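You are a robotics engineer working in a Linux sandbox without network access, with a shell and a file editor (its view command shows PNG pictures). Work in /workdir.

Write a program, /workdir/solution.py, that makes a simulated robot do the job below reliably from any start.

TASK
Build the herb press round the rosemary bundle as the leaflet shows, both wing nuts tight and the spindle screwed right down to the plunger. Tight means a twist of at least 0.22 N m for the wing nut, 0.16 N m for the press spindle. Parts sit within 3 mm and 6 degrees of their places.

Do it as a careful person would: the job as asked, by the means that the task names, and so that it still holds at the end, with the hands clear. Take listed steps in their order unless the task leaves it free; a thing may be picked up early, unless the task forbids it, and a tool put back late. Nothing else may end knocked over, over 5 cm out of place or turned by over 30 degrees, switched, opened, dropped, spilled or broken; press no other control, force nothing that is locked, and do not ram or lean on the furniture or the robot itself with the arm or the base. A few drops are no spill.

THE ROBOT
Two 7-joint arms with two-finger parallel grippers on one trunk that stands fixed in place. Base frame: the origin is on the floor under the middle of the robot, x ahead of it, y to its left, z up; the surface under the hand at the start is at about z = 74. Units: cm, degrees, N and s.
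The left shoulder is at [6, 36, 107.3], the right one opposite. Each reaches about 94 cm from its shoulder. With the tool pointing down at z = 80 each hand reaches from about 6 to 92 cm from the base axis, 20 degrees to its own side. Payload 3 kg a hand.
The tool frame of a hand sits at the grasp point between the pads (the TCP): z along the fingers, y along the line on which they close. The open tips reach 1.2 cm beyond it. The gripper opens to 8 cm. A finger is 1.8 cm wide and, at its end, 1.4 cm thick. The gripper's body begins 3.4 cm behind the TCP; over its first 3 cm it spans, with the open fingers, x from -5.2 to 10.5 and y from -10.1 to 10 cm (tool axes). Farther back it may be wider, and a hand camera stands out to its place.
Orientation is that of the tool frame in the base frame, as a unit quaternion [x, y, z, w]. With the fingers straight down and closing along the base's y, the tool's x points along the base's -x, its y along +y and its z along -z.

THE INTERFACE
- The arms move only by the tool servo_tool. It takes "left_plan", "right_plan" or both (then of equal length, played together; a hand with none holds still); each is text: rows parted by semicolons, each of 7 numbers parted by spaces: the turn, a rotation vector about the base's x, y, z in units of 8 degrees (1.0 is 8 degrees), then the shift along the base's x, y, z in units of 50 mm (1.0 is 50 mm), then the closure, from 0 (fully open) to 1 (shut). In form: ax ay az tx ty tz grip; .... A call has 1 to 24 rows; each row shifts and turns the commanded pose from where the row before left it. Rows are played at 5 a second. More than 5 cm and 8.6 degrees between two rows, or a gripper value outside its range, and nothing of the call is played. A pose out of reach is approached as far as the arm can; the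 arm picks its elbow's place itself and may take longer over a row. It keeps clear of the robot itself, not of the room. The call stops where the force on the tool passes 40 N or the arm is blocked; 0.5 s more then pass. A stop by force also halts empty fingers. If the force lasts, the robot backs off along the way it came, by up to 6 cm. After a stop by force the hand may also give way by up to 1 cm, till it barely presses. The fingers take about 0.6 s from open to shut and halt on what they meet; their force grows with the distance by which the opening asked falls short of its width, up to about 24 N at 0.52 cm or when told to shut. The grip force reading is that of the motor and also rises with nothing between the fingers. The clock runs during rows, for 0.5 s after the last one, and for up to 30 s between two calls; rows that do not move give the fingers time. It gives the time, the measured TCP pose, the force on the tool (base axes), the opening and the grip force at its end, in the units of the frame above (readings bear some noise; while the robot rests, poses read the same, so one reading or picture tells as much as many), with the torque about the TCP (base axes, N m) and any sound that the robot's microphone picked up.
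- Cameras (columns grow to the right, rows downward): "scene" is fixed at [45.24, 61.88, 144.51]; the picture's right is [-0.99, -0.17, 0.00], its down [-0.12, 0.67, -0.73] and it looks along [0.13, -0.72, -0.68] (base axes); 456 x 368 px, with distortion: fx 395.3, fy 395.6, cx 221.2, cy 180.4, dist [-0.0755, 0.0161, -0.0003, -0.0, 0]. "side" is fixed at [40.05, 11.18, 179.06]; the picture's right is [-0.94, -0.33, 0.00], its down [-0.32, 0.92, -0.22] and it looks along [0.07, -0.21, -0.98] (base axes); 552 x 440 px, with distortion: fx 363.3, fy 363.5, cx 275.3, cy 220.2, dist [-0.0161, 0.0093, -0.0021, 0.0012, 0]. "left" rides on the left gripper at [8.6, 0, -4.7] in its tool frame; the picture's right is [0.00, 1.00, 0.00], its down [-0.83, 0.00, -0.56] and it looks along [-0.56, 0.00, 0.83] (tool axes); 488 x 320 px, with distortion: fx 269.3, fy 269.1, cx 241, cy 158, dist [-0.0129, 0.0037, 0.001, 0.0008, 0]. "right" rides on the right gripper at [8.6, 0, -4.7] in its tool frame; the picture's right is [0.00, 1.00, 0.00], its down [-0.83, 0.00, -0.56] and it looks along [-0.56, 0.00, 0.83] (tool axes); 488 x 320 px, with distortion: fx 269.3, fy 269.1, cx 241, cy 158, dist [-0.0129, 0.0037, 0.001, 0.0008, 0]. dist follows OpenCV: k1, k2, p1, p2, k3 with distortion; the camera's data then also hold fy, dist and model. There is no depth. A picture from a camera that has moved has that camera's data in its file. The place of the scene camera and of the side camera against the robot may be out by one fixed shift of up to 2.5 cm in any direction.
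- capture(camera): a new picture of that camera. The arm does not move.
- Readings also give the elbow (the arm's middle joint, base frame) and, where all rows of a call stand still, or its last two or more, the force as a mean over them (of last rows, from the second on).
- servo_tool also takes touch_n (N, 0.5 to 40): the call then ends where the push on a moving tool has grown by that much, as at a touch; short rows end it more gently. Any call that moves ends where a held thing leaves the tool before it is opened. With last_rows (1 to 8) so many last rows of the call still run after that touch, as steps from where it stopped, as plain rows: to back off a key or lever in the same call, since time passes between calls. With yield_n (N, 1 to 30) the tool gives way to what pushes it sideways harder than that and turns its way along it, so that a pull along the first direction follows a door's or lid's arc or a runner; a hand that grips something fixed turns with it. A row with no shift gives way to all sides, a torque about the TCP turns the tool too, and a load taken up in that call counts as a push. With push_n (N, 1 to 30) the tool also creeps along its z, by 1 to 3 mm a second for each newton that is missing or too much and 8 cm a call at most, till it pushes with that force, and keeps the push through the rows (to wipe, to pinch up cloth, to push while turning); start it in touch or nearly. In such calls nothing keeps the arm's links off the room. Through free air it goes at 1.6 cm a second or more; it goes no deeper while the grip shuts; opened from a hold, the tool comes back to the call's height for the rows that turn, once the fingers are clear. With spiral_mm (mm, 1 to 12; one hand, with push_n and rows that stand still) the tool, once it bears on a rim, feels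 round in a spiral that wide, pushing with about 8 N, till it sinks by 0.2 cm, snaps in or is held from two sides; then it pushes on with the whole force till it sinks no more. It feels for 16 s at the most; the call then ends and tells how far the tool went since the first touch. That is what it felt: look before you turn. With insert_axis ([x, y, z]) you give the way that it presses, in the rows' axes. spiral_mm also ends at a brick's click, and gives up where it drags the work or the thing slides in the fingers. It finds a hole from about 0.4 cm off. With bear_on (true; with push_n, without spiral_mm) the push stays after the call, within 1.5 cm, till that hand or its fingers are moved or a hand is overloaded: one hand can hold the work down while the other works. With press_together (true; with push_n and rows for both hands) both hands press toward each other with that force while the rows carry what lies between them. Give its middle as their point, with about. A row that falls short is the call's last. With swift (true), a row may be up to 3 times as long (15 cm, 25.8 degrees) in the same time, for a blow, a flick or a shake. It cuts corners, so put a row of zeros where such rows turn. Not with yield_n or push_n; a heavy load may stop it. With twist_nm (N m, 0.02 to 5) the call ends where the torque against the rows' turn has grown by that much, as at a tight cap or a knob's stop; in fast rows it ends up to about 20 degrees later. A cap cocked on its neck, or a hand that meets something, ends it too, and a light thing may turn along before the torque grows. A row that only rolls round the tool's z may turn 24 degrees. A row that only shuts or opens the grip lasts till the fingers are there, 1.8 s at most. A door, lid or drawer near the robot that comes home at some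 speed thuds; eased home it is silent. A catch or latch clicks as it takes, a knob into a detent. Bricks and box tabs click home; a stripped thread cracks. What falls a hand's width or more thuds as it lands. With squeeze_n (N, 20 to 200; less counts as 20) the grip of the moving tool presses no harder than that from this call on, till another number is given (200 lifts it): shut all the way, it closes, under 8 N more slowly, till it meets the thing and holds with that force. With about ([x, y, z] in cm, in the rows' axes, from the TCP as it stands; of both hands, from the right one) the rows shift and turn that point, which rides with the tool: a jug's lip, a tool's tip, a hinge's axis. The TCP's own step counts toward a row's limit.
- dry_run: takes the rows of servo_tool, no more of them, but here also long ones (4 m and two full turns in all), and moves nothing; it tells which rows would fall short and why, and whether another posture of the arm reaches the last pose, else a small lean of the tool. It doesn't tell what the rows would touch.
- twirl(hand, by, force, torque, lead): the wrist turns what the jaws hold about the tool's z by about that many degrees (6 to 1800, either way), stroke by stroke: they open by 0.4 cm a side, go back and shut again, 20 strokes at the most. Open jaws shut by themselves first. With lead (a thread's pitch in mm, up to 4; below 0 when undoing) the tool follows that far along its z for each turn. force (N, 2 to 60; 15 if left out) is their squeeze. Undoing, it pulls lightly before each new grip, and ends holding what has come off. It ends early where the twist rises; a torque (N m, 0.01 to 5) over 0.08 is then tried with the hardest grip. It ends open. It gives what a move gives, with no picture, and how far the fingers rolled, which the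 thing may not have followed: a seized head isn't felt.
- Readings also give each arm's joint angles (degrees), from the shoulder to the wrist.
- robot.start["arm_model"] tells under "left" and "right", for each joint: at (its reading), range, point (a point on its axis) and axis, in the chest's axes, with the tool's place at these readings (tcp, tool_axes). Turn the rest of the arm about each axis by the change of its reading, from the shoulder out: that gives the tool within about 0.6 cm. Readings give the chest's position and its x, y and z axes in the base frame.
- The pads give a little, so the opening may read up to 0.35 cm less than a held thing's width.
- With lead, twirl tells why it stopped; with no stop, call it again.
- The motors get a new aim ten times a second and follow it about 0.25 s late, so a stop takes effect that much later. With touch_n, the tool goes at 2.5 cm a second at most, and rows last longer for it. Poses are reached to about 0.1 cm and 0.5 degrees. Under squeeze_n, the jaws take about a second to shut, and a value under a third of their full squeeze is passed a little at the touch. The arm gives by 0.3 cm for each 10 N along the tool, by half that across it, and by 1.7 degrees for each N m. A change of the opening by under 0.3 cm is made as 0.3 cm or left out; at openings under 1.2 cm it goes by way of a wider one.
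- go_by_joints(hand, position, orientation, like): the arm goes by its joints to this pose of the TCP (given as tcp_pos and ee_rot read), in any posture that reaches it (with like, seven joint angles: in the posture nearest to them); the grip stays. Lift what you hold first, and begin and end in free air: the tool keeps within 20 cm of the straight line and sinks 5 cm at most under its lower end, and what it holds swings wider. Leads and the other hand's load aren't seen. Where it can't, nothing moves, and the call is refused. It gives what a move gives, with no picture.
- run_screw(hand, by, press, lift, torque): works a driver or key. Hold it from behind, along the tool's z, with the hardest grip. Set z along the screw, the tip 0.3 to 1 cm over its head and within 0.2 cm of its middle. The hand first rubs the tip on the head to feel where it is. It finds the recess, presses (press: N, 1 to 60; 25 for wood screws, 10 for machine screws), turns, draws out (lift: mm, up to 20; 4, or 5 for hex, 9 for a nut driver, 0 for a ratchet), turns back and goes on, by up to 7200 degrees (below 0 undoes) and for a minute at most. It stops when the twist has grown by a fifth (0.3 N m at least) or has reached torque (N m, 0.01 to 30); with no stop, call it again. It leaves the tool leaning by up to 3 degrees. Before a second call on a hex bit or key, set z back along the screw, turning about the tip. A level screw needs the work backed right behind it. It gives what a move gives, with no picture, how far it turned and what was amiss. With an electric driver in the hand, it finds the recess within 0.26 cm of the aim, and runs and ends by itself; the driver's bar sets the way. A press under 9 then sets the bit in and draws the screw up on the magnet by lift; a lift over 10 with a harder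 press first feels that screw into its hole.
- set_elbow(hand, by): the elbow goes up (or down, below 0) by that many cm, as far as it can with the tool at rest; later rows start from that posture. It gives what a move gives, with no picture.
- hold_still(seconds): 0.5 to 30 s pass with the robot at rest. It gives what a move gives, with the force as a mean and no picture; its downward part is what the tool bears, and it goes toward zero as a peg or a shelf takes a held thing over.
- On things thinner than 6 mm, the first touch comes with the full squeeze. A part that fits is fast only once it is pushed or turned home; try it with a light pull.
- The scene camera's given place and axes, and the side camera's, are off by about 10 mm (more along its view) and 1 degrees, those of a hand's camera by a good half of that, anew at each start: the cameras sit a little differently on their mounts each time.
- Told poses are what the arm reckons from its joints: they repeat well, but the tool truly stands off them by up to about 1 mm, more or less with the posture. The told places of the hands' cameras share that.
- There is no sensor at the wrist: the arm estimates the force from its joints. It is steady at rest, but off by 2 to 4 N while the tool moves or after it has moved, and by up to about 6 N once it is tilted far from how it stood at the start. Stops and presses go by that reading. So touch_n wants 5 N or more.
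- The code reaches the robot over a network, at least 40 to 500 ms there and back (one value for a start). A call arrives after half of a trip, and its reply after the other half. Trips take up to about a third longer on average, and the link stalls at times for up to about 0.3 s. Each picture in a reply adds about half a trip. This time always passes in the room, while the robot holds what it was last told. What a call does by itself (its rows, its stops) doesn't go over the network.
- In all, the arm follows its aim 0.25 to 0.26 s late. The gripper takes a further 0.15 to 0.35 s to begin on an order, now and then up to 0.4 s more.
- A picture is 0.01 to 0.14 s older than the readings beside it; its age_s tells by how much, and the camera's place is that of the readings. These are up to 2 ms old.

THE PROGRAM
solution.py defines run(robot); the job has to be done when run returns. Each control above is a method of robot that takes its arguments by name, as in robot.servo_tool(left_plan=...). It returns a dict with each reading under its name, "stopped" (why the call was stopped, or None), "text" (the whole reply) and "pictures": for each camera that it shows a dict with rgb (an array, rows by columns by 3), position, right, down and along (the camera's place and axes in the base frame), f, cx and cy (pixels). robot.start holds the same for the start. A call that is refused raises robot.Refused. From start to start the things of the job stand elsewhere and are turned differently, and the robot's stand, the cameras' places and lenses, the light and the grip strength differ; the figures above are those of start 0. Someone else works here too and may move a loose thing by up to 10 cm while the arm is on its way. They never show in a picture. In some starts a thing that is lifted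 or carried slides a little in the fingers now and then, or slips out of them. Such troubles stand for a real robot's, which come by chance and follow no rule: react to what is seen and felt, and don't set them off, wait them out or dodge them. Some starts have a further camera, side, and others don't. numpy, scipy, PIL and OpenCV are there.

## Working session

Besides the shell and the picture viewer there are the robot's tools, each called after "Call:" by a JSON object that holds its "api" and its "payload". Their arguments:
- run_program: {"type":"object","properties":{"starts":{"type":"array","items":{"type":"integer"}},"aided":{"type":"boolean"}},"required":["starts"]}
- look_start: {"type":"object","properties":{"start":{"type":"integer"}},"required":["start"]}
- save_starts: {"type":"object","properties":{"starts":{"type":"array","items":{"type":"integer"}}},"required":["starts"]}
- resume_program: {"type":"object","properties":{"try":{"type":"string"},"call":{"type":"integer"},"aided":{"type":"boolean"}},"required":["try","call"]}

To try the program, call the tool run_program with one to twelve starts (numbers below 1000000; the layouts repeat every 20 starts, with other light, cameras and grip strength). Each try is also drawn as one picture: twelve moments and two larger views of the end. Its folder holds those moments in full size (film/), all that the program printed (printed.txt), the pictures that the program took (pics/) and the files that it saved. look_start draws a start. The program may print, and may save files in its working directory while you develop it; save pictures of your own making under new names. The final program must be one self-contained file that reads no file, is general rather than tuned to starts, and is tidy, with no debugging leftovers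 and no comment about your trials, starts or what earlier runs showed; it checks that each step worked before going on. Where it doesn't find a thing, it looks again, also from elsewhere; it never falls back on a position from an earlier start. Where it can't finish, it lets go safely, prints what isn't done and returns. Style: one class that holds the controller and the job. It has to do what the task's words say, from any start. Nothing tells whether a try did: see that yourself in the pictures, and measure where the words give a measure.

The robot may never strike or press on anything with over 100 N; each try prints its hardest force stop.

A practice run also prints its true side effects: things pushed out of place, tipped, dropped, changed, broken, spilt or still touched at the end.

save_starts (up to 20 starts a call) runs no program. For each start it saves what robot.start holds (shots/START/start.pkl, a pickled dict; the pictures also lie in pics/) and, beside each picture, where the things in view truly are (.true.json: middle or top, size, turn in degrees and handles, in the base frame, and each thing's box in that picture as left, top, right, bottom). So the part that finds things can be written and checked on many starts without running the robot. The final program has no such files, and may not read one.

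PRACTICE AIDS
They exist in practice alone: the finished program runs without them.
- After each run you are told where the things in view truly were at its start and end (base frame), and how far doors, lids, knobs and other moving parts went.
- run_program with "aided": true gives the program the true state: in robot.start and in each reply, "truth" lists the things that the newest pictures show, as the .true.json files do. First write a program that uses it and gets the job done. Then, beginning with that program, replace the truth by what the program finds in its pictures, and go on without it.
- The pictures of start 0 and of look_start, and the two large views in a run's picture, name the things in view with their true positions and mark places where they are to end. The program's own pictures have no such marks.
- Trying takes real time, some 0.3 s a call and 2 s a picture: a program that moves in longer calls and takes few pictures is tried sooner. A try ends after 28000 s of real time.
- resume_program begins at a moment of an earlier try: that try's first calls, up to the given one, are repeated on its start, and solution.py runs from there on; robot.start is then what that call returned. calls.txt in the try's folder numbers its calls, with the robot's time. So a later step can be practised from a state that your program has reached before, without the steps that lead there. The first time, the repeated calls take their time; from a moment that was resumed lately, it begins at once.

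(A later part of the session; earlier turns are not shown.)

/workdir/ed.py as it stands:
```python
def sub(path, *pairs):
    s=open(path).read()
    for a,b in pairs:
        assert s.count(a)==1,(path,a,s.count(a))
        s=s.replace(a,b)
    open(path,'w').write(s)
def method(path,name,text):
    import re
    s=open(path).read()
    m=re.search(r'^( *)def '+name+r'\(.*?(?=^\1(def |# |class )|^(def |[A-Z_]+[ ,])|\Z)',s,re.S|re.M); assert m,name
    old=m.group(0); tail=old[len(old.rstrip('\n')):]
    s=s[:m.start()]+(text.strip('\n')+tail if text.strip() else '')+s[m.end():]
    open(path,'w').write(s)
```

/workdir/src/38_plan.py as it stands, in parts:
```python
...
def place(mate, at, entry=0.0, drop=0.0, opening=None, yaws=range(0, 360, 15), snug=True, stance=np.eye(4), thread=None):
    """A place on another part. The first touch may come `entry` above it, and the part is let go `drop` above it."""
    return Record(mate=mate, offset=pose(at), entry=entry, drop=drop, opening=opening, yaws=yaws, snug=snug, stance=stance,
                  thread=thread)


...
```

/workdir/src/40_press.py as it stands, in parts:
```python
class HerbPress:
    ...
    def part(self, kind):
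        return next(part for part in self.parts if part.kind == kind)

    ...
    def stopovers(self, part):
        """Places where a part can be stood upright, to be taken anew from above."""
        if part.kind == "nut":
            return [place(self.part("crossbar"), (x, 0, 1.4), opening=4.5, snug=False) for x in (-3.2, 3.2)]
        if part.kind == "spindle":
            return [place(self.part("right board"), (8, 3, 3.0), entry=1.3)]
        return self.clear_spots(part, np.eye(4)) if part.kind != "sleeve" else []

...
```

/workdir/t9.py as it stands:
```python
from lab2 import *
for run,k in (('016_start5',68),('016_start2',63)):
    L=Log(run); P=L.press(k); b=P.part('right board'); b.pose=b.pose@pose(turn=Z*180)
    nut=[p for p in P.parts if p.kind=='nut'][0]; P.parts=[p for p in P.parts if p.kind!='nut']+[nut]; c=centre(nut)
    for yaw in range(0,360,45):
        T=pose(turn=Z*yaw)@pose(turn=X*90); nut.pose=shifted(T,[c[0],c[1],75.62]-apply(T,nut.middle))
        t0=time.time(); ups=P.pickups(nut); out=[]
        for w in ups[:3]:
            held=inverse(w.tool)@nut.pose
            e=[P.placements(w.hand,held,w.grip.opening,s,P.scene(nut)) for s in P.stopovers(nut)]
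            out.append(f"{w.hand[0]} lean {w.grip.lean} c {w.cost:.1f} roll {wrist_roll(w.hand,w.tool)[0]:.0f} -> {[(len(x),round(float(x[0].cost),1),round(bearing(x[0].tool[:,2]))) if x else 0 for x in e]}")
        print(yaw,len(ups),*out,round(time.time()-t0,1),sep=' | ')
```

```bash
cd /workdir && python - <<'EOF'
from ed import *
P='src/40_press.py'
sub(P,('''            return [place(self.part("crossbar"), (x, 0, 1.4), opening=4.5, snug=False) for x in (-3.2, 3.2)]''',
'''            spots = [("right board", (7.1, 2.1, 4.3)), ("crossbar", (-3.2, 0, 1.4)), ("crossbar", (3.2, 0, 1.4))]
            return [place(self.part(kind), at, opening=4.5, snug=False) for kind, at in spots]'''))
EOF
python t9.py | cut -c1-250
```

```text
0 | 31 | r lean 70 c 1.9 roll 63 -> [(5, 0.8, -42), (4, 3.2, -84), (4, 3.3, 96)] | r lean -70 c 2.0 roll -117 -> [0, (3, 3.1, 6), (2, 3.2, 96)] | r lean 90 c 2.7 roll 49 -> [0, 0, 0] | 0.4
45 | 36 | r lean -70 c 2.2 roll -77 -> [0, (3, 3.1, 6), (2, 3.2, 96)] | r lean -90 c 2.7 roll -86 -> [0, 0, 0] | r lean 90 c 2.8 roll 94 -> [0, 0, 0] | 0.4
90 | 27 | r lean -70 c 2.2 roll -42 -> [0, (3, 3.1, 6), (2, 3.2, 96)] | r lean -90 c 2.7 roll -41 -> [0, 0, 0] | r lean 90 c 3.1 roll 139 -> [0, 0, 0] | 0.3
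135 | 20 | r lean -70 c 2.2 roll -7 -> [0, (3, 3.1, 6), (2, 3.2, 96)] | r lean -90 c 2.9 roll 4 -> [0, 0, 0] | r lean -90 c 3.9 roll 4 -> [0, 0, 0] | 0.4
180 | 30 | r lean -70 c 1.9 roll 35 -> [0, (3, 3.1, 6), (2, 3.2, 96)] | r lean -90 c 2.7 roll 49 -> [0, 0, 0] | r lean 90 c 3.0 roll -131 -> [0, 0, 0] | 0.4
225 | 37 | r lean -70 c 1.7 roll 84 -> [0, (3, 3.1, 6), (2, 3.2, 96)] | r lean 70 c 1.9 roll -96 -> [(5, 0.8, -42), (4, 3.2, -84), (4, 3.3, 96)] | r lean 90 c 2.7 roll -86 -> [0, 0, 0] | 0.4
270 | 30 | r lean 70 c 1.9 roll -40 -> [(5, 0.8, -42), (4, 3.2, -84), (4, 3.3, 96)] | r lean 90 c 2.7 roll -41 -> [0, 0, 0] | r lean -90 c 3.1 roll 139 -> [0, 0, 0] | 0.3
315 | 23 | r lean 70 c 2.1 roll 15 -> [(5, 0.8, -42), (4, 3.2, -84), (4, 3.3, 96)] | r lean 90 c 2.9 roll 4 -> [0, 0, 0] | r lean 90 c 3.9 roll 4 -> [0, 0, 0] | 0.3
0 | 45 | r lean 70 c 2.2 roll 38 -> [(15, 0.7, -54), (1, 3.8, -27), (1, 3.4, -27)] | r lean 90 c 2.6 roll 25 -> [0, (1, 1.1, 108), (1, 1.2, 108)] | r lean 90 c 3.7 roll 25 -> [0, 0, 0] | 0.4
45 | 67 | r lean -70 c 2.4 roll -97 -> [0, (1, 3.7, 63), (1, 3.1, 63)] | r lean 90 c 2.7 roll 70 -> [0, (1, 1.1, 108), (1, 1.2, 108)] | r lean -90 c 2.8 roll -110 -> [0, 0, 0] | 0.4
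90 | 77 | r lean -70 c 1.9 roll -60 -> [0, (1, 3.7, 63), (1, 3.1, 63)] | r lean 70 c 2.3 roll 120 -> [(15, 0.7, -54), (1, 3.8, -27), (1, 3.4, -27)] | r lean -90 c 2.7 roll -65 -> [0, 0, 0] | 0.5
135 | 53 | r lean -70 c 2.3 roll -26 -> [0, (1, 3.7, 63), (1, 3.1, 63)] | r lean -90 c 2.6 roll -20 -> [0, 0, 0] | r lean -90 c 3.7 roll -20 -> [0, 0, 0] | 0.4
180 | 46 | r lean -70 c 2.0 roll 11 -> [0, (1, 3.7, 63), (1, 3.1, 63)] | r lean -90 c 2.6 roll 24 -> [0, 0, 0] | r lean -90 c 3.7 roll 25 -> [0, 0, 0] | 0.4
225 | 62 | r lean -70 c 1.9 roll 57 -> [0, (1, 3.7, 63), (1, 3.1, 63)] | r lean 70 c 2.2 roll -123 -> [(15, 0.7, -54), (1, 3.8, -27), (1, 3.4, -27)] | r lean -90 c 2.7 roll 69 -> [0, 0, 0] | 0.4
270 | 71 | r lean 70 c 2.0 roll -70 -> [(15, 0.7, -54), (1, 3.8, -27), (1, 3.4, -27)] | r lean -70 c 2.1 roll 110 -> [0, (1, 3.7, 63), (1, 3.1, 63)] | r lean 90 c 2.7 roll -65 -> [0, (1, 1.1, 108), (1, 1.2, 108)] | 0.5
315 | 55 | r lean 70 c 2.3 roll -14 -> [(15, 0.7, -54), (1, 3.8, -27), (1, 3.4, -27)] | r lean 90 c 2.6 roll -20 -> [0, (1, 1.1, 108), (1, 1.2, 108)] | r lean 90 c 3.7 roll -20 -> [0, 0, 0] | 0.4
```

```bash
cd /workdir && ls && wc -l src/*.py dev/*.py
```

```text
build.py
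dev
dump.py
dv.py
ed.py
lab.py
lab2.py
lg.py
mosaic.py
pics
runs
shots
show.py
solution.py
src
start0
t1.py
t10.py
t11.py
t12.py
t2.py
t3.py
t4.py
t5.py
t6.py
t7.py
t8.py
t9.py
t9b.py
t_ba.py
t_cal.py
t_dim.py
v
    92 src/10_head.py
   107 src/20_shapes.py
    43 src/25_parts.py
   256 src/30_vision.py
   211 src/35_search.py
   144 src/38_plan.py
   624 src/40_press.py
    52 dev/base0.py
    22 dev/collect1.py
    45 dev/collect2.py
    59 dev/collect3.py
    37 dev/exp1.py
    13 dev/exp2.py
    15 dev/exp3.py
    27 dev/exp4.py
    30 dev/exp5.py
    31 dev/exp6.py
    91 dev/log.py
     6 dev/quiet.py
    78 dev/vis0.py
  1983 total
```

```bash
cd /workdir && cat src/40_press.py | sed -n 1,520p
```

```text
class HerbPress:
    """Finds the parts with the hand cameras and builds the press with both arms."""

    def __init__(self, robot):
        self.robot, self.now = robot, robot.start
        self.aim = {hand: self.measured(hand) for hand in HANDS}
        self.closure = {hand: 0.0 for hand in HANDS}
        self.bias, self.mounts, self.white = {}, {}, {}
        self.parts, self.leaflet = [], np.zeros((0, 3))
        self.load, self.working = None, None
        self.done = []

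    # Moving

    def call(self, control, **arguments):
        reply = getattr(self.robot, control)(**arguments)
        self.now = {**self.now, **reply}
        return reply

    def measured(self, hand):
        return pose(self.now[f"{hand}_tcp_pos"], Rotation.from_quat(self.now[f"{hand}_ee_rot"]).as_matrix())

    def width(self, hand):
        return self.now[f"{hand}_gripper_width"]

    def play(self, paths, **options):
        """Leads each hand along its poses; tells whether all got to their ends."""
        paths = {hand: [self.aim[hand], *path] for hand, path in paths.items()}
        arrived = True
        for first in range(0, max(map(len, paths.values())) - 1, 24):
            plans = {f"{hand}_plan": plan_text(path[first:first + 25], self.closure[hand]) for hand, path in paths.items()}
            if self.call("servo_tool", **plans, **options)["stopped"]:
                arrived = False
                break
        for hand, path in paths.items():
            seen = self.measured(hand)
            arrived = arrived and np.linalg.norm(seen[:3, 3] - path[-1][:3, 3]) < 0.5
            arrived = arrived and np.linalg.norm(turn_between(seen, path[-1])) < 3
            self.aim[hand] = path[-1] if arrived else seen
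        return arrived

    def move(self, hand, goal, step=4.5, **options):
        return self.play({hand: leg(hand, self.aim[hand], goal, step)}, **options)

    def back_off(self, hand, by=7.0):
        start = self.aim[hand]
        near, far = (shifted(start, out * way_out(start)) for out in (min(by, 3), by))
        return self.play({hand: leg(hand, start, near, 1.0) + leg(hand, near, far, 2.5)})

    def set_jaws(self, hand, opening, **options):
        self.closure[hand] = 1 - opening / 8
        self.call("servo_tool", **{f"{hand}_plan": plan_text([self.aim[hand]] * 2, self.closure[hand])}, **options)

    def room(self, hand, tool, scene):
        """How far the hand at a pose, with its load, stays from everything."""
        shapes = [(np.vstack([HAND_BOXES, finger_boxes(8 * (1 - self.closure[hand]))]), tool)]
        if self.load and self.load.hand == hand:
            shapes.append((self.load.part.boxes, tool @ self.load.held))
        return min(gaps(boxes, at, scene).min() for boxes, at in shapes)

    def travel(self, hand, goal):
        """Goes up, across and down to a pose, no higher than it takes to clear everything."""
        start, scene = self.aim[hand], self.scene()
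        lowest = max(start[2, 3], goal[2, 3])
        for height in np.arange(lowest, max(lowest, 108) + 1, 2.0):
            up, over = (shifted(tool, Z * (height - tool[2, 3])) for tool in (start, goal))
            if all(self.room(hand, tool, scene) > 2.4 for tool in leg(hand, up, over, 2.5, 12)):
                break
        path = leg(hand, start, up, 3) + leg(hand, up, over) + leg(hand, over, goal, 2.5)
        return self.play({hand: path}) or (not self.now["stopped"] and self.move(hand, goal))

    def take_turn(self, hand):
        """Lets one hand work while the other waits at its side of the table."""
        for other in HANDS:
            if other != hand and self.working in (other, None):
                self.travel(other, PARKED[other])
        self.working = hand

    def in_reach(self, hand, *tools):
        """Asks the robot whether the hand can go through the poses."""
        self.take_turn(hand)
        path = [self.aim[hand]]
        for tool in tools:
            path += leg(hand, path[-1], tool, 25, 50)
        reply = self.robot.dry_run(**{f"{hand}_plan": plan_text(path[:25], self.closure[hand])})
        return "fall short" not in reply["text"]

    # Seeing

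    def part(self, kind):
        return next(part for part in self.parts if part.kind == kind)

    def others(self, *parts):
        return [other for other in self.parts if all(other is not part for part in parts)]

    def floors(self):
        return [part for part in self.parts if part.kind in FLOORS]

    def scene(self, *left_out):
        """Points on all that a hand may not touch."""
        parts = self.others(*left_out, self.load and self.load.part)
        clouds = [apply(part.pose, part.cloud) for part in parts] + [self.leaflet]
        return Record(points=np.vstack(clouds), owners=np.repeat(np.arange(len(clouds)), [len(cloud) for cloud in clouds]),
                      floors=[part for part in parts if part.kind in FLOORS])

    def snap(self, hand):
        return make_view(self.call("capture", camera=hand)["pictures"][hand], hand, self.width(hand))

    def correct(self, view):
        view.tool = shifted(view.tool, -self.bias[view.hand])
        view.eye = view.tool @ self.mounts[view.hand]
        describe(view, self.white[view.hand])
        return view

    def look(self, hand):
        view = self.correct(self.snap(hand))
        self.aim[hand] = view.tool
        return view

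    def survey(self, take):
        """Pictures of the whole work area from many sides, by both hands at once."""
        self.closure, self.working = dict.fromkeys(HANDS, 0.0), None
        for hand in HANDS:
            self.move(hand, shifted(self.aim[hand], Z * max(100 - self.aim[hand][2, 3], 0)))
        stops = [{hand: hand_down([50, 30 * SIDE[hand], 106]) for hand in HANDS}]
        for numbers in zip(*SURVEY_ORDER.values()):
            stops.append({})
            for hand, (eye, target, right) in zip(HANDS, (SURVEY[k] for k in numbers)):
                mirror = np.array([1, SIDE[hand], 1])
                stops[-1][hand] = camera_pose(eye * mirror, [*target, TABLE] * mirror, right)
        views = []
        for stop in stops:
            count = max(len(leg(hand, self.aim[hand], stop[hand])) for hand in HANDS)
            self.play({hand: leg(hand, self.aim[hand], stop[hand], count=count) for hand in HANDS})
            views += [take(hand) for hand in HANDS]
        return views

    def first_look(self):
        """Calibrates the hand cameras and finds all parts."""
        offsets = {hand: [] for hand in HANDS}

        def take(hand):
            view = self.snap(hand)
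            offsets[hand].append(view.tool[:3, 3] - self.measured(hand)[:3, 3])
            return view

        views, clouds = self.survey(take), []
        for hand in HANDS:
            own = [view for view in views if view.hand == hand]
            self.bias[hand] = np.mean(offsets[hand], axis=0)
            self.mounts[hand], cloud = calibrate(own)
            self.white[hand] = table_white(own)
            clouds.append(cloud - self.bias[hand])
        views = [self.correct(view) for view in views]
        areas = {"base": ((46, -24), (88, 24)), "left board": ((44, 4), (86, 50)), "right board": ((44, -54), (86, -8))}
        for kind, area in areas.items():
            self.parts.append(search(kind, views, area, self.parts, tries=3 if kind == "base" else 2)[0])
        self.part("right board").pose = right_way_round(self.part("right board"), views)
        fit_mounts(self.parts, views, self.mounts)
        self.leaflet = find_leaflet(np.vstack(clouds), centre(self.part("base"))[0] + 14)
        for board, kinds in (("left board", ("pan", "disc", "bundle", "plunger", "tube")),
                             ("right board", ("sleeve", "sleeve", "crossbar", "spindle", "nut", "nut"))):
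            middle = centre(self.part(board))[:2]
            for kind in kinds:
                self.parts.append(search(kind, views, (middle - 18, middle + 18), self.parts)[0])
        fit_mounts([part for part in self.parts if part.score > 0.6], views, self.mounts)
        for part in self.parts:
            self.set_upright(part)
            part.score *= 0.6 if part.kind == "nut" else 1

    def set_upright(self, part, height=None):
        """Takes a part that stands nearly upright to stand quite so, at a height if that is known, and fits it anew."""
        height = TABLE if part.kind in FLOORS else height
        if angle_between(part.pose[:3, 2], Z) < 4.5:
            foot = centre(part) - Z * part.middle[2]
            foot[2] = foot[2] if height is None else height
            part.pose = shifted(frame(foot, Z, part.pose[:3, 0]), -part.pose[:3, :2] @ part.middle[:2])
            slack = (0.3, 0.3, 0.3 if height is None else 1e-3, 1e-3, 1e-3, 3)
            fit_pose(part, part.views, slack, self.others(part), reaches=(1.5, 1, 1))

    def look_round(self, point, distance):
        """Pictures of a point from three sides."""
        hand = min(HANDS, key=lambda h: np.linalg.norm(point - SHOULDER[h]) - 12 * (h == self.working))
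        self.take_turn(hand)
        self.closure[hand] = 0.0
        azimuth, scene, views = bearing(point - SHOULDER[hand]), self.scene(), []
        for side in (-60, 0, 60):
            options = []
            for further, rise, aside in grid((0, 0, 0), (2, 2, 2), 1).astype(int):
                slope, way = np.radians((52, 40, 64)[rise]), heading(azimuth + side + (0, -20, 20)[aside])
                tool = camera_pose(point + (distance + 6 * further) * (Z * np.sin(slope) - way * np.cos(slope)), point)
                options.append((pose_cost(hand, tool, 8, scene) + further + 0.2 * (rise + aside), tool))
            cost, tool = min(options, key=lambda option: option[0])
            if np.isfinite(cost) and self.travel(hand, tool):
                views.append(self.look(hand))
        return views

    def look_closer(self, part, others):
        """A copy of the part at the pose that suits close pictures of its place best."""
        middle = centre(part)
        views = self.look_round(middle, 14 + 2.2 * part.radius)
        self.follow_press(views)
        points = self.scene(part).points
        top = points[np.linalg.norm(points[:, :2] - middle[:2], axis=1) < 2.5, 2].max(initial=TABLE)
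        span, step = (2.4, 0.6) if part.radius > 2.6 else (1.5, 0.5)
        spots = grid([*(middle[:2] - span), TABLE], [*(middle[:2] + span), min(top, middle[2] + 2) + 0.6], step)
        choices = [(turn, spots - Z * ((part.cloud - part.middle) @ turn[2]).min()) for turn in STANCES[part.kind].all]
        return changed(best_fit(part, choices, views, others), views=views)

    def find(self, part):
        """Finds a part whose place is in doubt: from close by, then in the surroundings, then on the whole table."""
        others, middle = self.others(part), np.array([*centre(part)[:2], TABLE + 2])
        best = self.look_closer(part, others)
        for wide in (False, True, True):
            if best.score > 0.6 or (wide and best.score > LIKELY):
                break
            views = self.survey(self.look) if wide else self.look_round(middle, 36)
            area = WORK_AREA if wide else (middle[:2] - 14, middle[:2] + 14)
            for guess in search(part.kind, views, area, others)[:4]:
                if best.score <= 0.6 and guess.score > 0.3:
                    best = max(best, self.look_closer(guess, others), key=lambda trial: trial.score)
        if best.score <= LIKELY:
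            raise RuntimeError(f"the {part.kind} can't be found")
        part.pose, part.views, part.score = best.pose, best.views, 1.0
        self.set_upright(part)

    def confirm(self, part, view, slack=(0.3, 0.3, 0.2, 3, 3, 5), height=None):
        """Fits a part to a new view and its earlier ones; tells whether the new view shows it."""
        trial, others = changed(part, views=[view] + part.views[:3]), self.others(part)
        fit_pose(trial, trial.views, slack, others)
        if rate(changed(trial), [view], np.multiply(slack, 0.2), others, reaches=(1.5, 1)) < LIKELY:
            return False
        part.pose, part.views = trial.pose, trial.views
        self.set_upright(part, height)
        return True

    def follow_press(self, views, moved=False):
        """Follows the base, and with it all that is mounted, in new views."""
        members = [self.part("base")] + [part for part in self.parts if part.mate]
        press, others = joined(members), self.others(*members)
        if sum(len(visible_edges(view, press, others)[0]) for view in views) < 80:
            return
        if moved or fit_pose(press, views, (0.1, 0.1, 1e-3, 1e-3, 1e-3, 0.6), others) < 0.3:
            spots = centre(press) + grid((-10, -10, 0), (10, 10, 0), 0.5)
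            choices = [(turn @ press.pose[:3, :3], spots) for turn in spun(3, 3, rolls=range(-24, 25, 3))]
            press = best_fit(press, choices, views, others, (1, 1, 1e-3, 1e-3, 1e-3, 5))
            if press.score < LIKELY:
                return
        change = press.pose @ inverse(members[0].pose)
        for part in members:
            if np.linalg.norm(apply(change, centre(part)) - centre(part)) > 0.15:
                part.views = list(views)
            part.pose = change @ part.pose

    def measure_load(self, view):
        """Finds how the part sits in the fingers, where it may have slid or swung; tells whether it is seen there."""
        part, anyhow = self.load.part, self.load.part.kind == "nut" and self.load.grip.low
        part.pose = view.tool @ self.load.held
        best = slid(part, view)
        free = changed(best)
        if rate(free, [view], LOOSE[anyhow], (), axes=view.tool) > best.score + 0.15:
            best = free
        if best.score < SURE:
            other = swung(part, view, anyhow)
            best = other if other.score > best.score + 0.15 else best
        if best.score > LIKELY and np.linalg.norm(apply(best.pose, part.cloud) - apply(part.pose, part.cloud), axis=1).max() > 0.22:
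            part.pose, self.load.held = best.pose, inverse(view.tool) @ best.pose
        return best.score > LIKELY

    # Planning

    def pickups(self, part):
        """The ways to take a part, the best of each grip and hand first."""
        scene, floors, options = self.scene(), self.floors(), []
        for hand in HANDS:
            across = max(-SIDE[hand] * centre(part)[1] - 8, 0) / 4 + 0.3 * (hand != self.working)
            for grip in GRIPS[part.kind]:
                tools = [(yaw, grip_pose(part, grip, yaw, floors)) for yaw in grip.yaws]
                ways = [Record(hand=hand, grip=grip, yaw=yaw, tool=tool,
                               cost=grip.cost + across + pose_cost(hand, tool, grip.opening, scene)) for yaw, tool in tools]
                options += [way for way in ways if np.isfinite(way.cost)]
        return sorted(options, key=lambda way: way.cost)

    def placements(self, hand, held, opening, target, scene):
        """The ways to bring a part, so held, to a place, the best first."""
        options, turning = [], target.thread is NUT_THREAD
        for yaw in target.yaws:
            tool = goal_pose(target, yaw, target.drop) @ inverse(held)
            roll, unwound = wrist_roll(hand, tool)
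            if not turning or (roll > 40 and tool[2, 2] < -0.96):
                cost = pose_cost(hand, tool, target.opening or opening, scene)
                cost += abs(unwound - wrist_roll(hand, self.aim[hand])[1]) / 400
                if np.isfinite(cost) and stretch(hand, shifted(tool, Z * (target.entry + 1.5))) < REACH:
                    options.append(Record(cost=cost, yaw=yaw, tool=tool))
        return sorted(options, key=lambda way: way.cost)

    def plan(self, part, pickups, target):
        """The best pickup from which the part can go on to the place, or None."""
        scene, onward = self.scene(part), {}
        for way in pickups:
            key = (way.hand, id(way.grip))
            if key not in onward:
                held = inverse(way.tool) @ part.pose
                onward[key] = self.placements(way.hand, held, way.grip.opening, target, scene) if target else [Record(cost=0)]
        ways = [(way, onward[way.hand, id(way.grip)]) for way in pickups if onward[way.hand, id(way.grip)]]
        for way, ends in sorted(ways, key=lambda pair: pair[0].cost + pair[1][0].cost)[:10]:
            if self.in_reach(way.hand, shifted(way.tool, 7 * way_out(way.tool)), way.tool):
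                if not target or any(self.in_reach(way.hand, shifted(end.tool, 5 * Z), end.tool) for end in ends[:3]):
                    return way
        return None

    def stopovers(self, part):
        """Places where a part can be stood upright, to be taken anew from above."""
        if part.kind == "nut":
            spots = [("right board", (7.1, 2.1, 4.3)), ("crossbar", (-3.2, 0, 1.4)), ("crossbar", (3.2, 0, 1.4))]
            return [place(self.part(kind), at, opening=4.5, snug=False) for kind, at in spots]
        if part.kind == "spindle":
            return [place(self.part("right board"), (8, 3, 3.0), entry=1.3)]
        return self.clear_spots(part, np.eye(4)) if part.kind != "sleeve" else []

    def clear_spots(self, part, stance):
        """Places on the boards with room round them."""
        points, spots = self.scene(part).points, []
        points = points[points[:, 2] > TABLE + BOARD + 0.2]
        for board in (self.part("left board"), self.part("right board")):
            for at in grid((-9, -10, BOARD), (9, 10, BOARD), 3):
                spot = apply(board.pose, at)
                free = np.linalg.norm(points[:, :2] - spot[:2], axis=1).min() - part.radius
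                if free > 1.5 and (np.abs(at[:2]) + part.radius / 2 < (12, 14)).all():
                    target = place(board, at, 0.3, 0.3, yaws=range(90, 271, 15), snug=False, stance=pose(turn=board.pose[:3, :3].T) @ stance)
                    spots.append((np.linalg.norm(spot - centre(part)) / 5 - min(free, 6), target))
        return [spot for _, spot in sorted(spots, key=lambda pair: pair[0])[:2]]

    # Handling

    def grasp(self, part, way):
        """Looks at a part once more, goes down round it and closes the fingers; tells whether they hold it."""
        hand, grip, expected = way.hand, way.grip, centre(part)
        self.take_turn(hand)
        self.closure[hand] = 1 - grip.opening / 8
        if not self.travel(hand, shifted(way.tool, 7 * way_out(way.tool))):
            return False
        if not self.confirm(part, self.look(hand)):
            part.score = 0
            return False
        if np.linalg.norm(centre(part) - expected) > 0.5:
            return False
        tool = grip_pose(part, grip, way.yaw, self.floors())
        self.move(hand, shifted(tool, 4.5 * way_out(tool)))
        self.move(hand, tool, 0.5, touch_n=9)
        if np.linalg.norm(self.aim[hand][:3, 3] - tool[:3, 3]) < 0.35:
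            self.set_jaws(hand, 0, squeeze_n=20 if part.kind == "bundle" else 200)
            if grip.widths[0] < self.width(hand) < grip.widths[1]:
                self.load = Record(part=part, hand=hand, grip=grip, held=inverse(tool) @ part.pose, stance=part.pose[:3, :3])
                return True
            self.set_jaws(hand, grip.opening)
        self.back_off(hand)
        part.score = 0
        return False

    def holding(self):
        """Tells whether the load is still in the fingers; if it isn't, its place is in doubt."""
        if self.load and self.width(self.load.hand) < self.load.grip.widths[0]:
            self.load.part.pose, self.load.part.score = self.aim[self.load.hand] @ self.load.held, 0
            self.load = None
        return self.load is not None

    def pick(self, part, way):
        if not self.grasp(part, way):
            return False
        self.back_off(way.hand, 6)
        if self.holding():
            self.measure_load(self.look(way.hand))
        return self.holding()

    def lower(self, hand, bottom, entry):
        """Goes straight down to just below a height or to a touch, slowly where one is expected."""
        start, heights = self.aim[hand], [self.aim[hand][2, 3]]
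        while heights[-1] > bottom - 0.15:
            wary = min(abs(heights[-1] - entry), abs(heights[-1] - bottom)) < 0.8
            heights.append(max(heights[-1] - (0.15 if wary else 0.45), bottom - 0.15))
        self.play({hand: [shifted(start, Z * (z - start[2, 3])) for z in heights[1:]]}, touch_n=6)
        self.aim[hand] = shifted(start, Z * (self.measured(hand)[2, 3] - start[2, 3]))

    def insert(self, hand, tool, target, taps):
        """Lowers the load into its place, tapping round for the opening where it meets a rim; tells whether it went in."""
        bottom, entry = tool[2, 3], tool[2, 3] - target.drop + target.entry
        enough = max(bottom + (0.25 if target.snug else 0.6), entry - 0.6)
        for aside in taps:
            self.move(hand, shifted(tool, aside + Z * (entry + 0.6 - bottom)), 0.4, touch_n=8)
            for _ in range(2):
                if self.holding() and self.aim[hand][2, 3] > bottom + 0.25:
                    self.lower(hand, bottom, entry)
            if not self.holding() or not enough < self.aim[hand][2, 3] < entry + 0.4:
                break
        return self.holding() and self.aim[hand][2, 3] <= enough

    def put(self, target):
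        """Brings the load to a place and lowers it there; tells whether it arrived. The fingers stay shut."""
        hand, part, hover = self.load.hand, self.load.part, Z * (target.entry - target.drop + 2.5)
        for attempt in range(4):
            ways = self.placements(hand, self.load.held, self.load.grip.opening, target, self.scene())
            way = next((way for way in ways[:6] if self.in_reach(hand, shifted(way.tool, hover), way.tool)), None)
            if not way:
                return False
            arrived = self.travel(hand, shifted(way.tool, hover))
            view = self.look(hand)
            if not self.holding() or not self.measure_load(view):
                return False
            self.follow_press([view])
            if attempt and target.mate.mate:
                self.confirm(target.mate, view, (0.1, 0.1, 1e-3, 1e-3, 1e-3, 0.3), target.mate.pose[2, 3])
            tool = goal_pose(target, way.yaw, target.drop) @ inverse(self.load.held)
            if arrived and np.linalg.norm(tool[:3, 3] - way.tool[:3, 3]) < 1.8 and np.linalg.norm(turn_between(tool, way.tool)) < 8:
                self.move(hand, shifted(tool, hover), 0.6)
                if self.insert(hand, tool, target, TAPS[:5 if attempt and target.snug else 1]):
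                    part.pose, part.views = goal_pose(target, way.yaw), []
                    return True
                if not self.holding():
                    return False
                self.move(hand, shifted(self.aim[hand], Z * max(tool[2, 3] + hover[2] - self.aim[hand][2, 3], 1)), 1.0)
        return False

    def let_go(self, target):
        """Opens the fingers, draws back and looks whether the part has stayed."""
        hand, part = self.load.hand, self.load.part
        self.set_jaws(hand, target.opening or self.load.grip.opening)
        self.load = None
        self.back_off(hand)
        self.closure[hand] = 0.0
        self.set_jaws(hand, 8)
        view = self.look(hand)
        self.follow_press([view])
        part.score = 1.0 if self.confirm(part, view, (0.15, 0.15, 0.15, 3, 3, 8)) else 0.0

    def set_down(self):
        """Puts the load on a clear spot: upright if that can be done, else as it lay, else by touch alone."""
        hand, part, turn = self.load.hand, self.load.part, self.load.stance
        spots = self.clear_spots(part, pose([*(-turn @ part.middle)[:2], -(part.cloud @ turn[2]).min()], turn))
        for target in self.stopovers(part) + spots:
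            if self.holding() and self.put(target):
                self.let_go(target)
        if self.holding():
            spot = goal_pose(spots[0])[:3, 3] if spots else centre(self.part(f"{hand} board"))
            self.travel(hand, hand_down(spot + Z * (2 * part.radius + 2), swing_twist(self.aim[hand])[1]))
            self.lower(hand, spot[2] + 1.4, spot[2] + 2.5)
            self.set_jaws(hand, self.load.grip.opening)
            part.pose, part.score, self.load = self.aim[hand] @ self.load.held, 0, None
            self.back_off(hand)

    def is_at(self, part, target):
        """Tells whether a part sits in its place; on a thread it may have gone down some way."""
        goal = goal_pose(target)
        above = part.pose[2, 3] - goal[2, 3]
        return (np.linalg.norm(centre(part)[:2] - apply(goal, part.middle)[:2]) < 0.3 and angle_between(part.pose[:3, 2], Z) < 5
                and -0.4 - (target.thread.depth if target.thread else 0) < above < 0.3
                and min(abs(wrap(bearing(part.pose[:, 0]) - bearing(goal[:, 0]) - yaw)) for yaw in target.yaws) < 8)

    def carry(self, part, target):
        """Takes a part to its place, or to a stopover where it can't go there at once."""
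        pickups = self.pickups(part)
        for goal in [target, *self.stopovers(part), None]:
            way = self.plan(part, pickups, goal)
            if way:
                break
        else:
            raise RuntimeError(f"no hand can get at the {part.kind}")
        if not self.pick(part, way):
            return
        if goal and self.put(goal):
            if goal.thread is not NUT_THREAD:
                self.let_go(goal)
        elif self.holding():
            self.set_down()

    def install(self, part, target):
        """Works on a part until it sits in its place, and is tight if it has a thread."""
        for _ in range(12):
            if part.score < SURE:
                self.find(part)
            if not self.is_at(part, target):
                self.carry(part, target)
            elif not target.thread or self.screw_down(part, target):
                part.mate, goal = target.mate, goal_pose(target)
                self.set_upright(part, None if target.thread else goal[2, 3])
                off = (goal - part.pose)[:3, 3] * [1, 1, 0]
                part.pose = shifted(part.pose, unit(off) * min(np.linalg.norm(off), 0.12))
                return
        raise RuntimeError(f"the {part.kind} won't go into its place")

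    def stroke(self, hand, thread, fast):
        """Turns clockwise as far as the wrist goes, or until the twist rises; returns the angle turned."""
        start = self.aim[hand]
        room = wrist_roll(hand, start)[0] + ROLL - 5
        count = max(int(np.ceil(room / (20 if fast else 8))), 1)
        axis = self.load.part.pose[:3, 3]

        def turned_by(angle):
            return shifted(turned(start, -Z * angle, axis), -Z * (0.04 + thread.pitch * angle / 360))

        self.play({hand: [turned_by(room * (k + 1) / count) for k in range(count)]}, twist_nm=0.55 if fast else 0.4)
        angle = wrist_roll(hand, start)[0] - wrist_roll(hand, self.aim[hand])[0]
        self.aim[hand] = turned_by(angle)
        return angle

    def screw_down(self, part, target):
        """Screws a part down, stroke by stroke, until it is seated and holds well over the twist asked."""
        thread, seated = target.thread, goal_pose(target)[2, 3] - target.thread.depth
        if not self.load:
            way = self.plan(part, [way for way in self.pickups(part) if way.grip.lean == 0], None)
            if not way or not self.grasp(part, way):
                return False
        hand, height = self.load.hand, self.load.grip.tool[2, 3]
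        for count in range(int(4 * thread.depth / thread.pitch) + 12):
            left = part.pose[2, 3] - seated
            angle = self.stroke(hand, thread, fast=count > 0 and left > 0.7 * thread.pitch + 0.1 + 0.1 * thread.depth)
            part.pose = shifted(turned(part.pose, -Z * angle, part.pose[:3, 3]), -Z * min(thread.pitch * angle / 360, max(left, 0)))
            if not self.holding():
```

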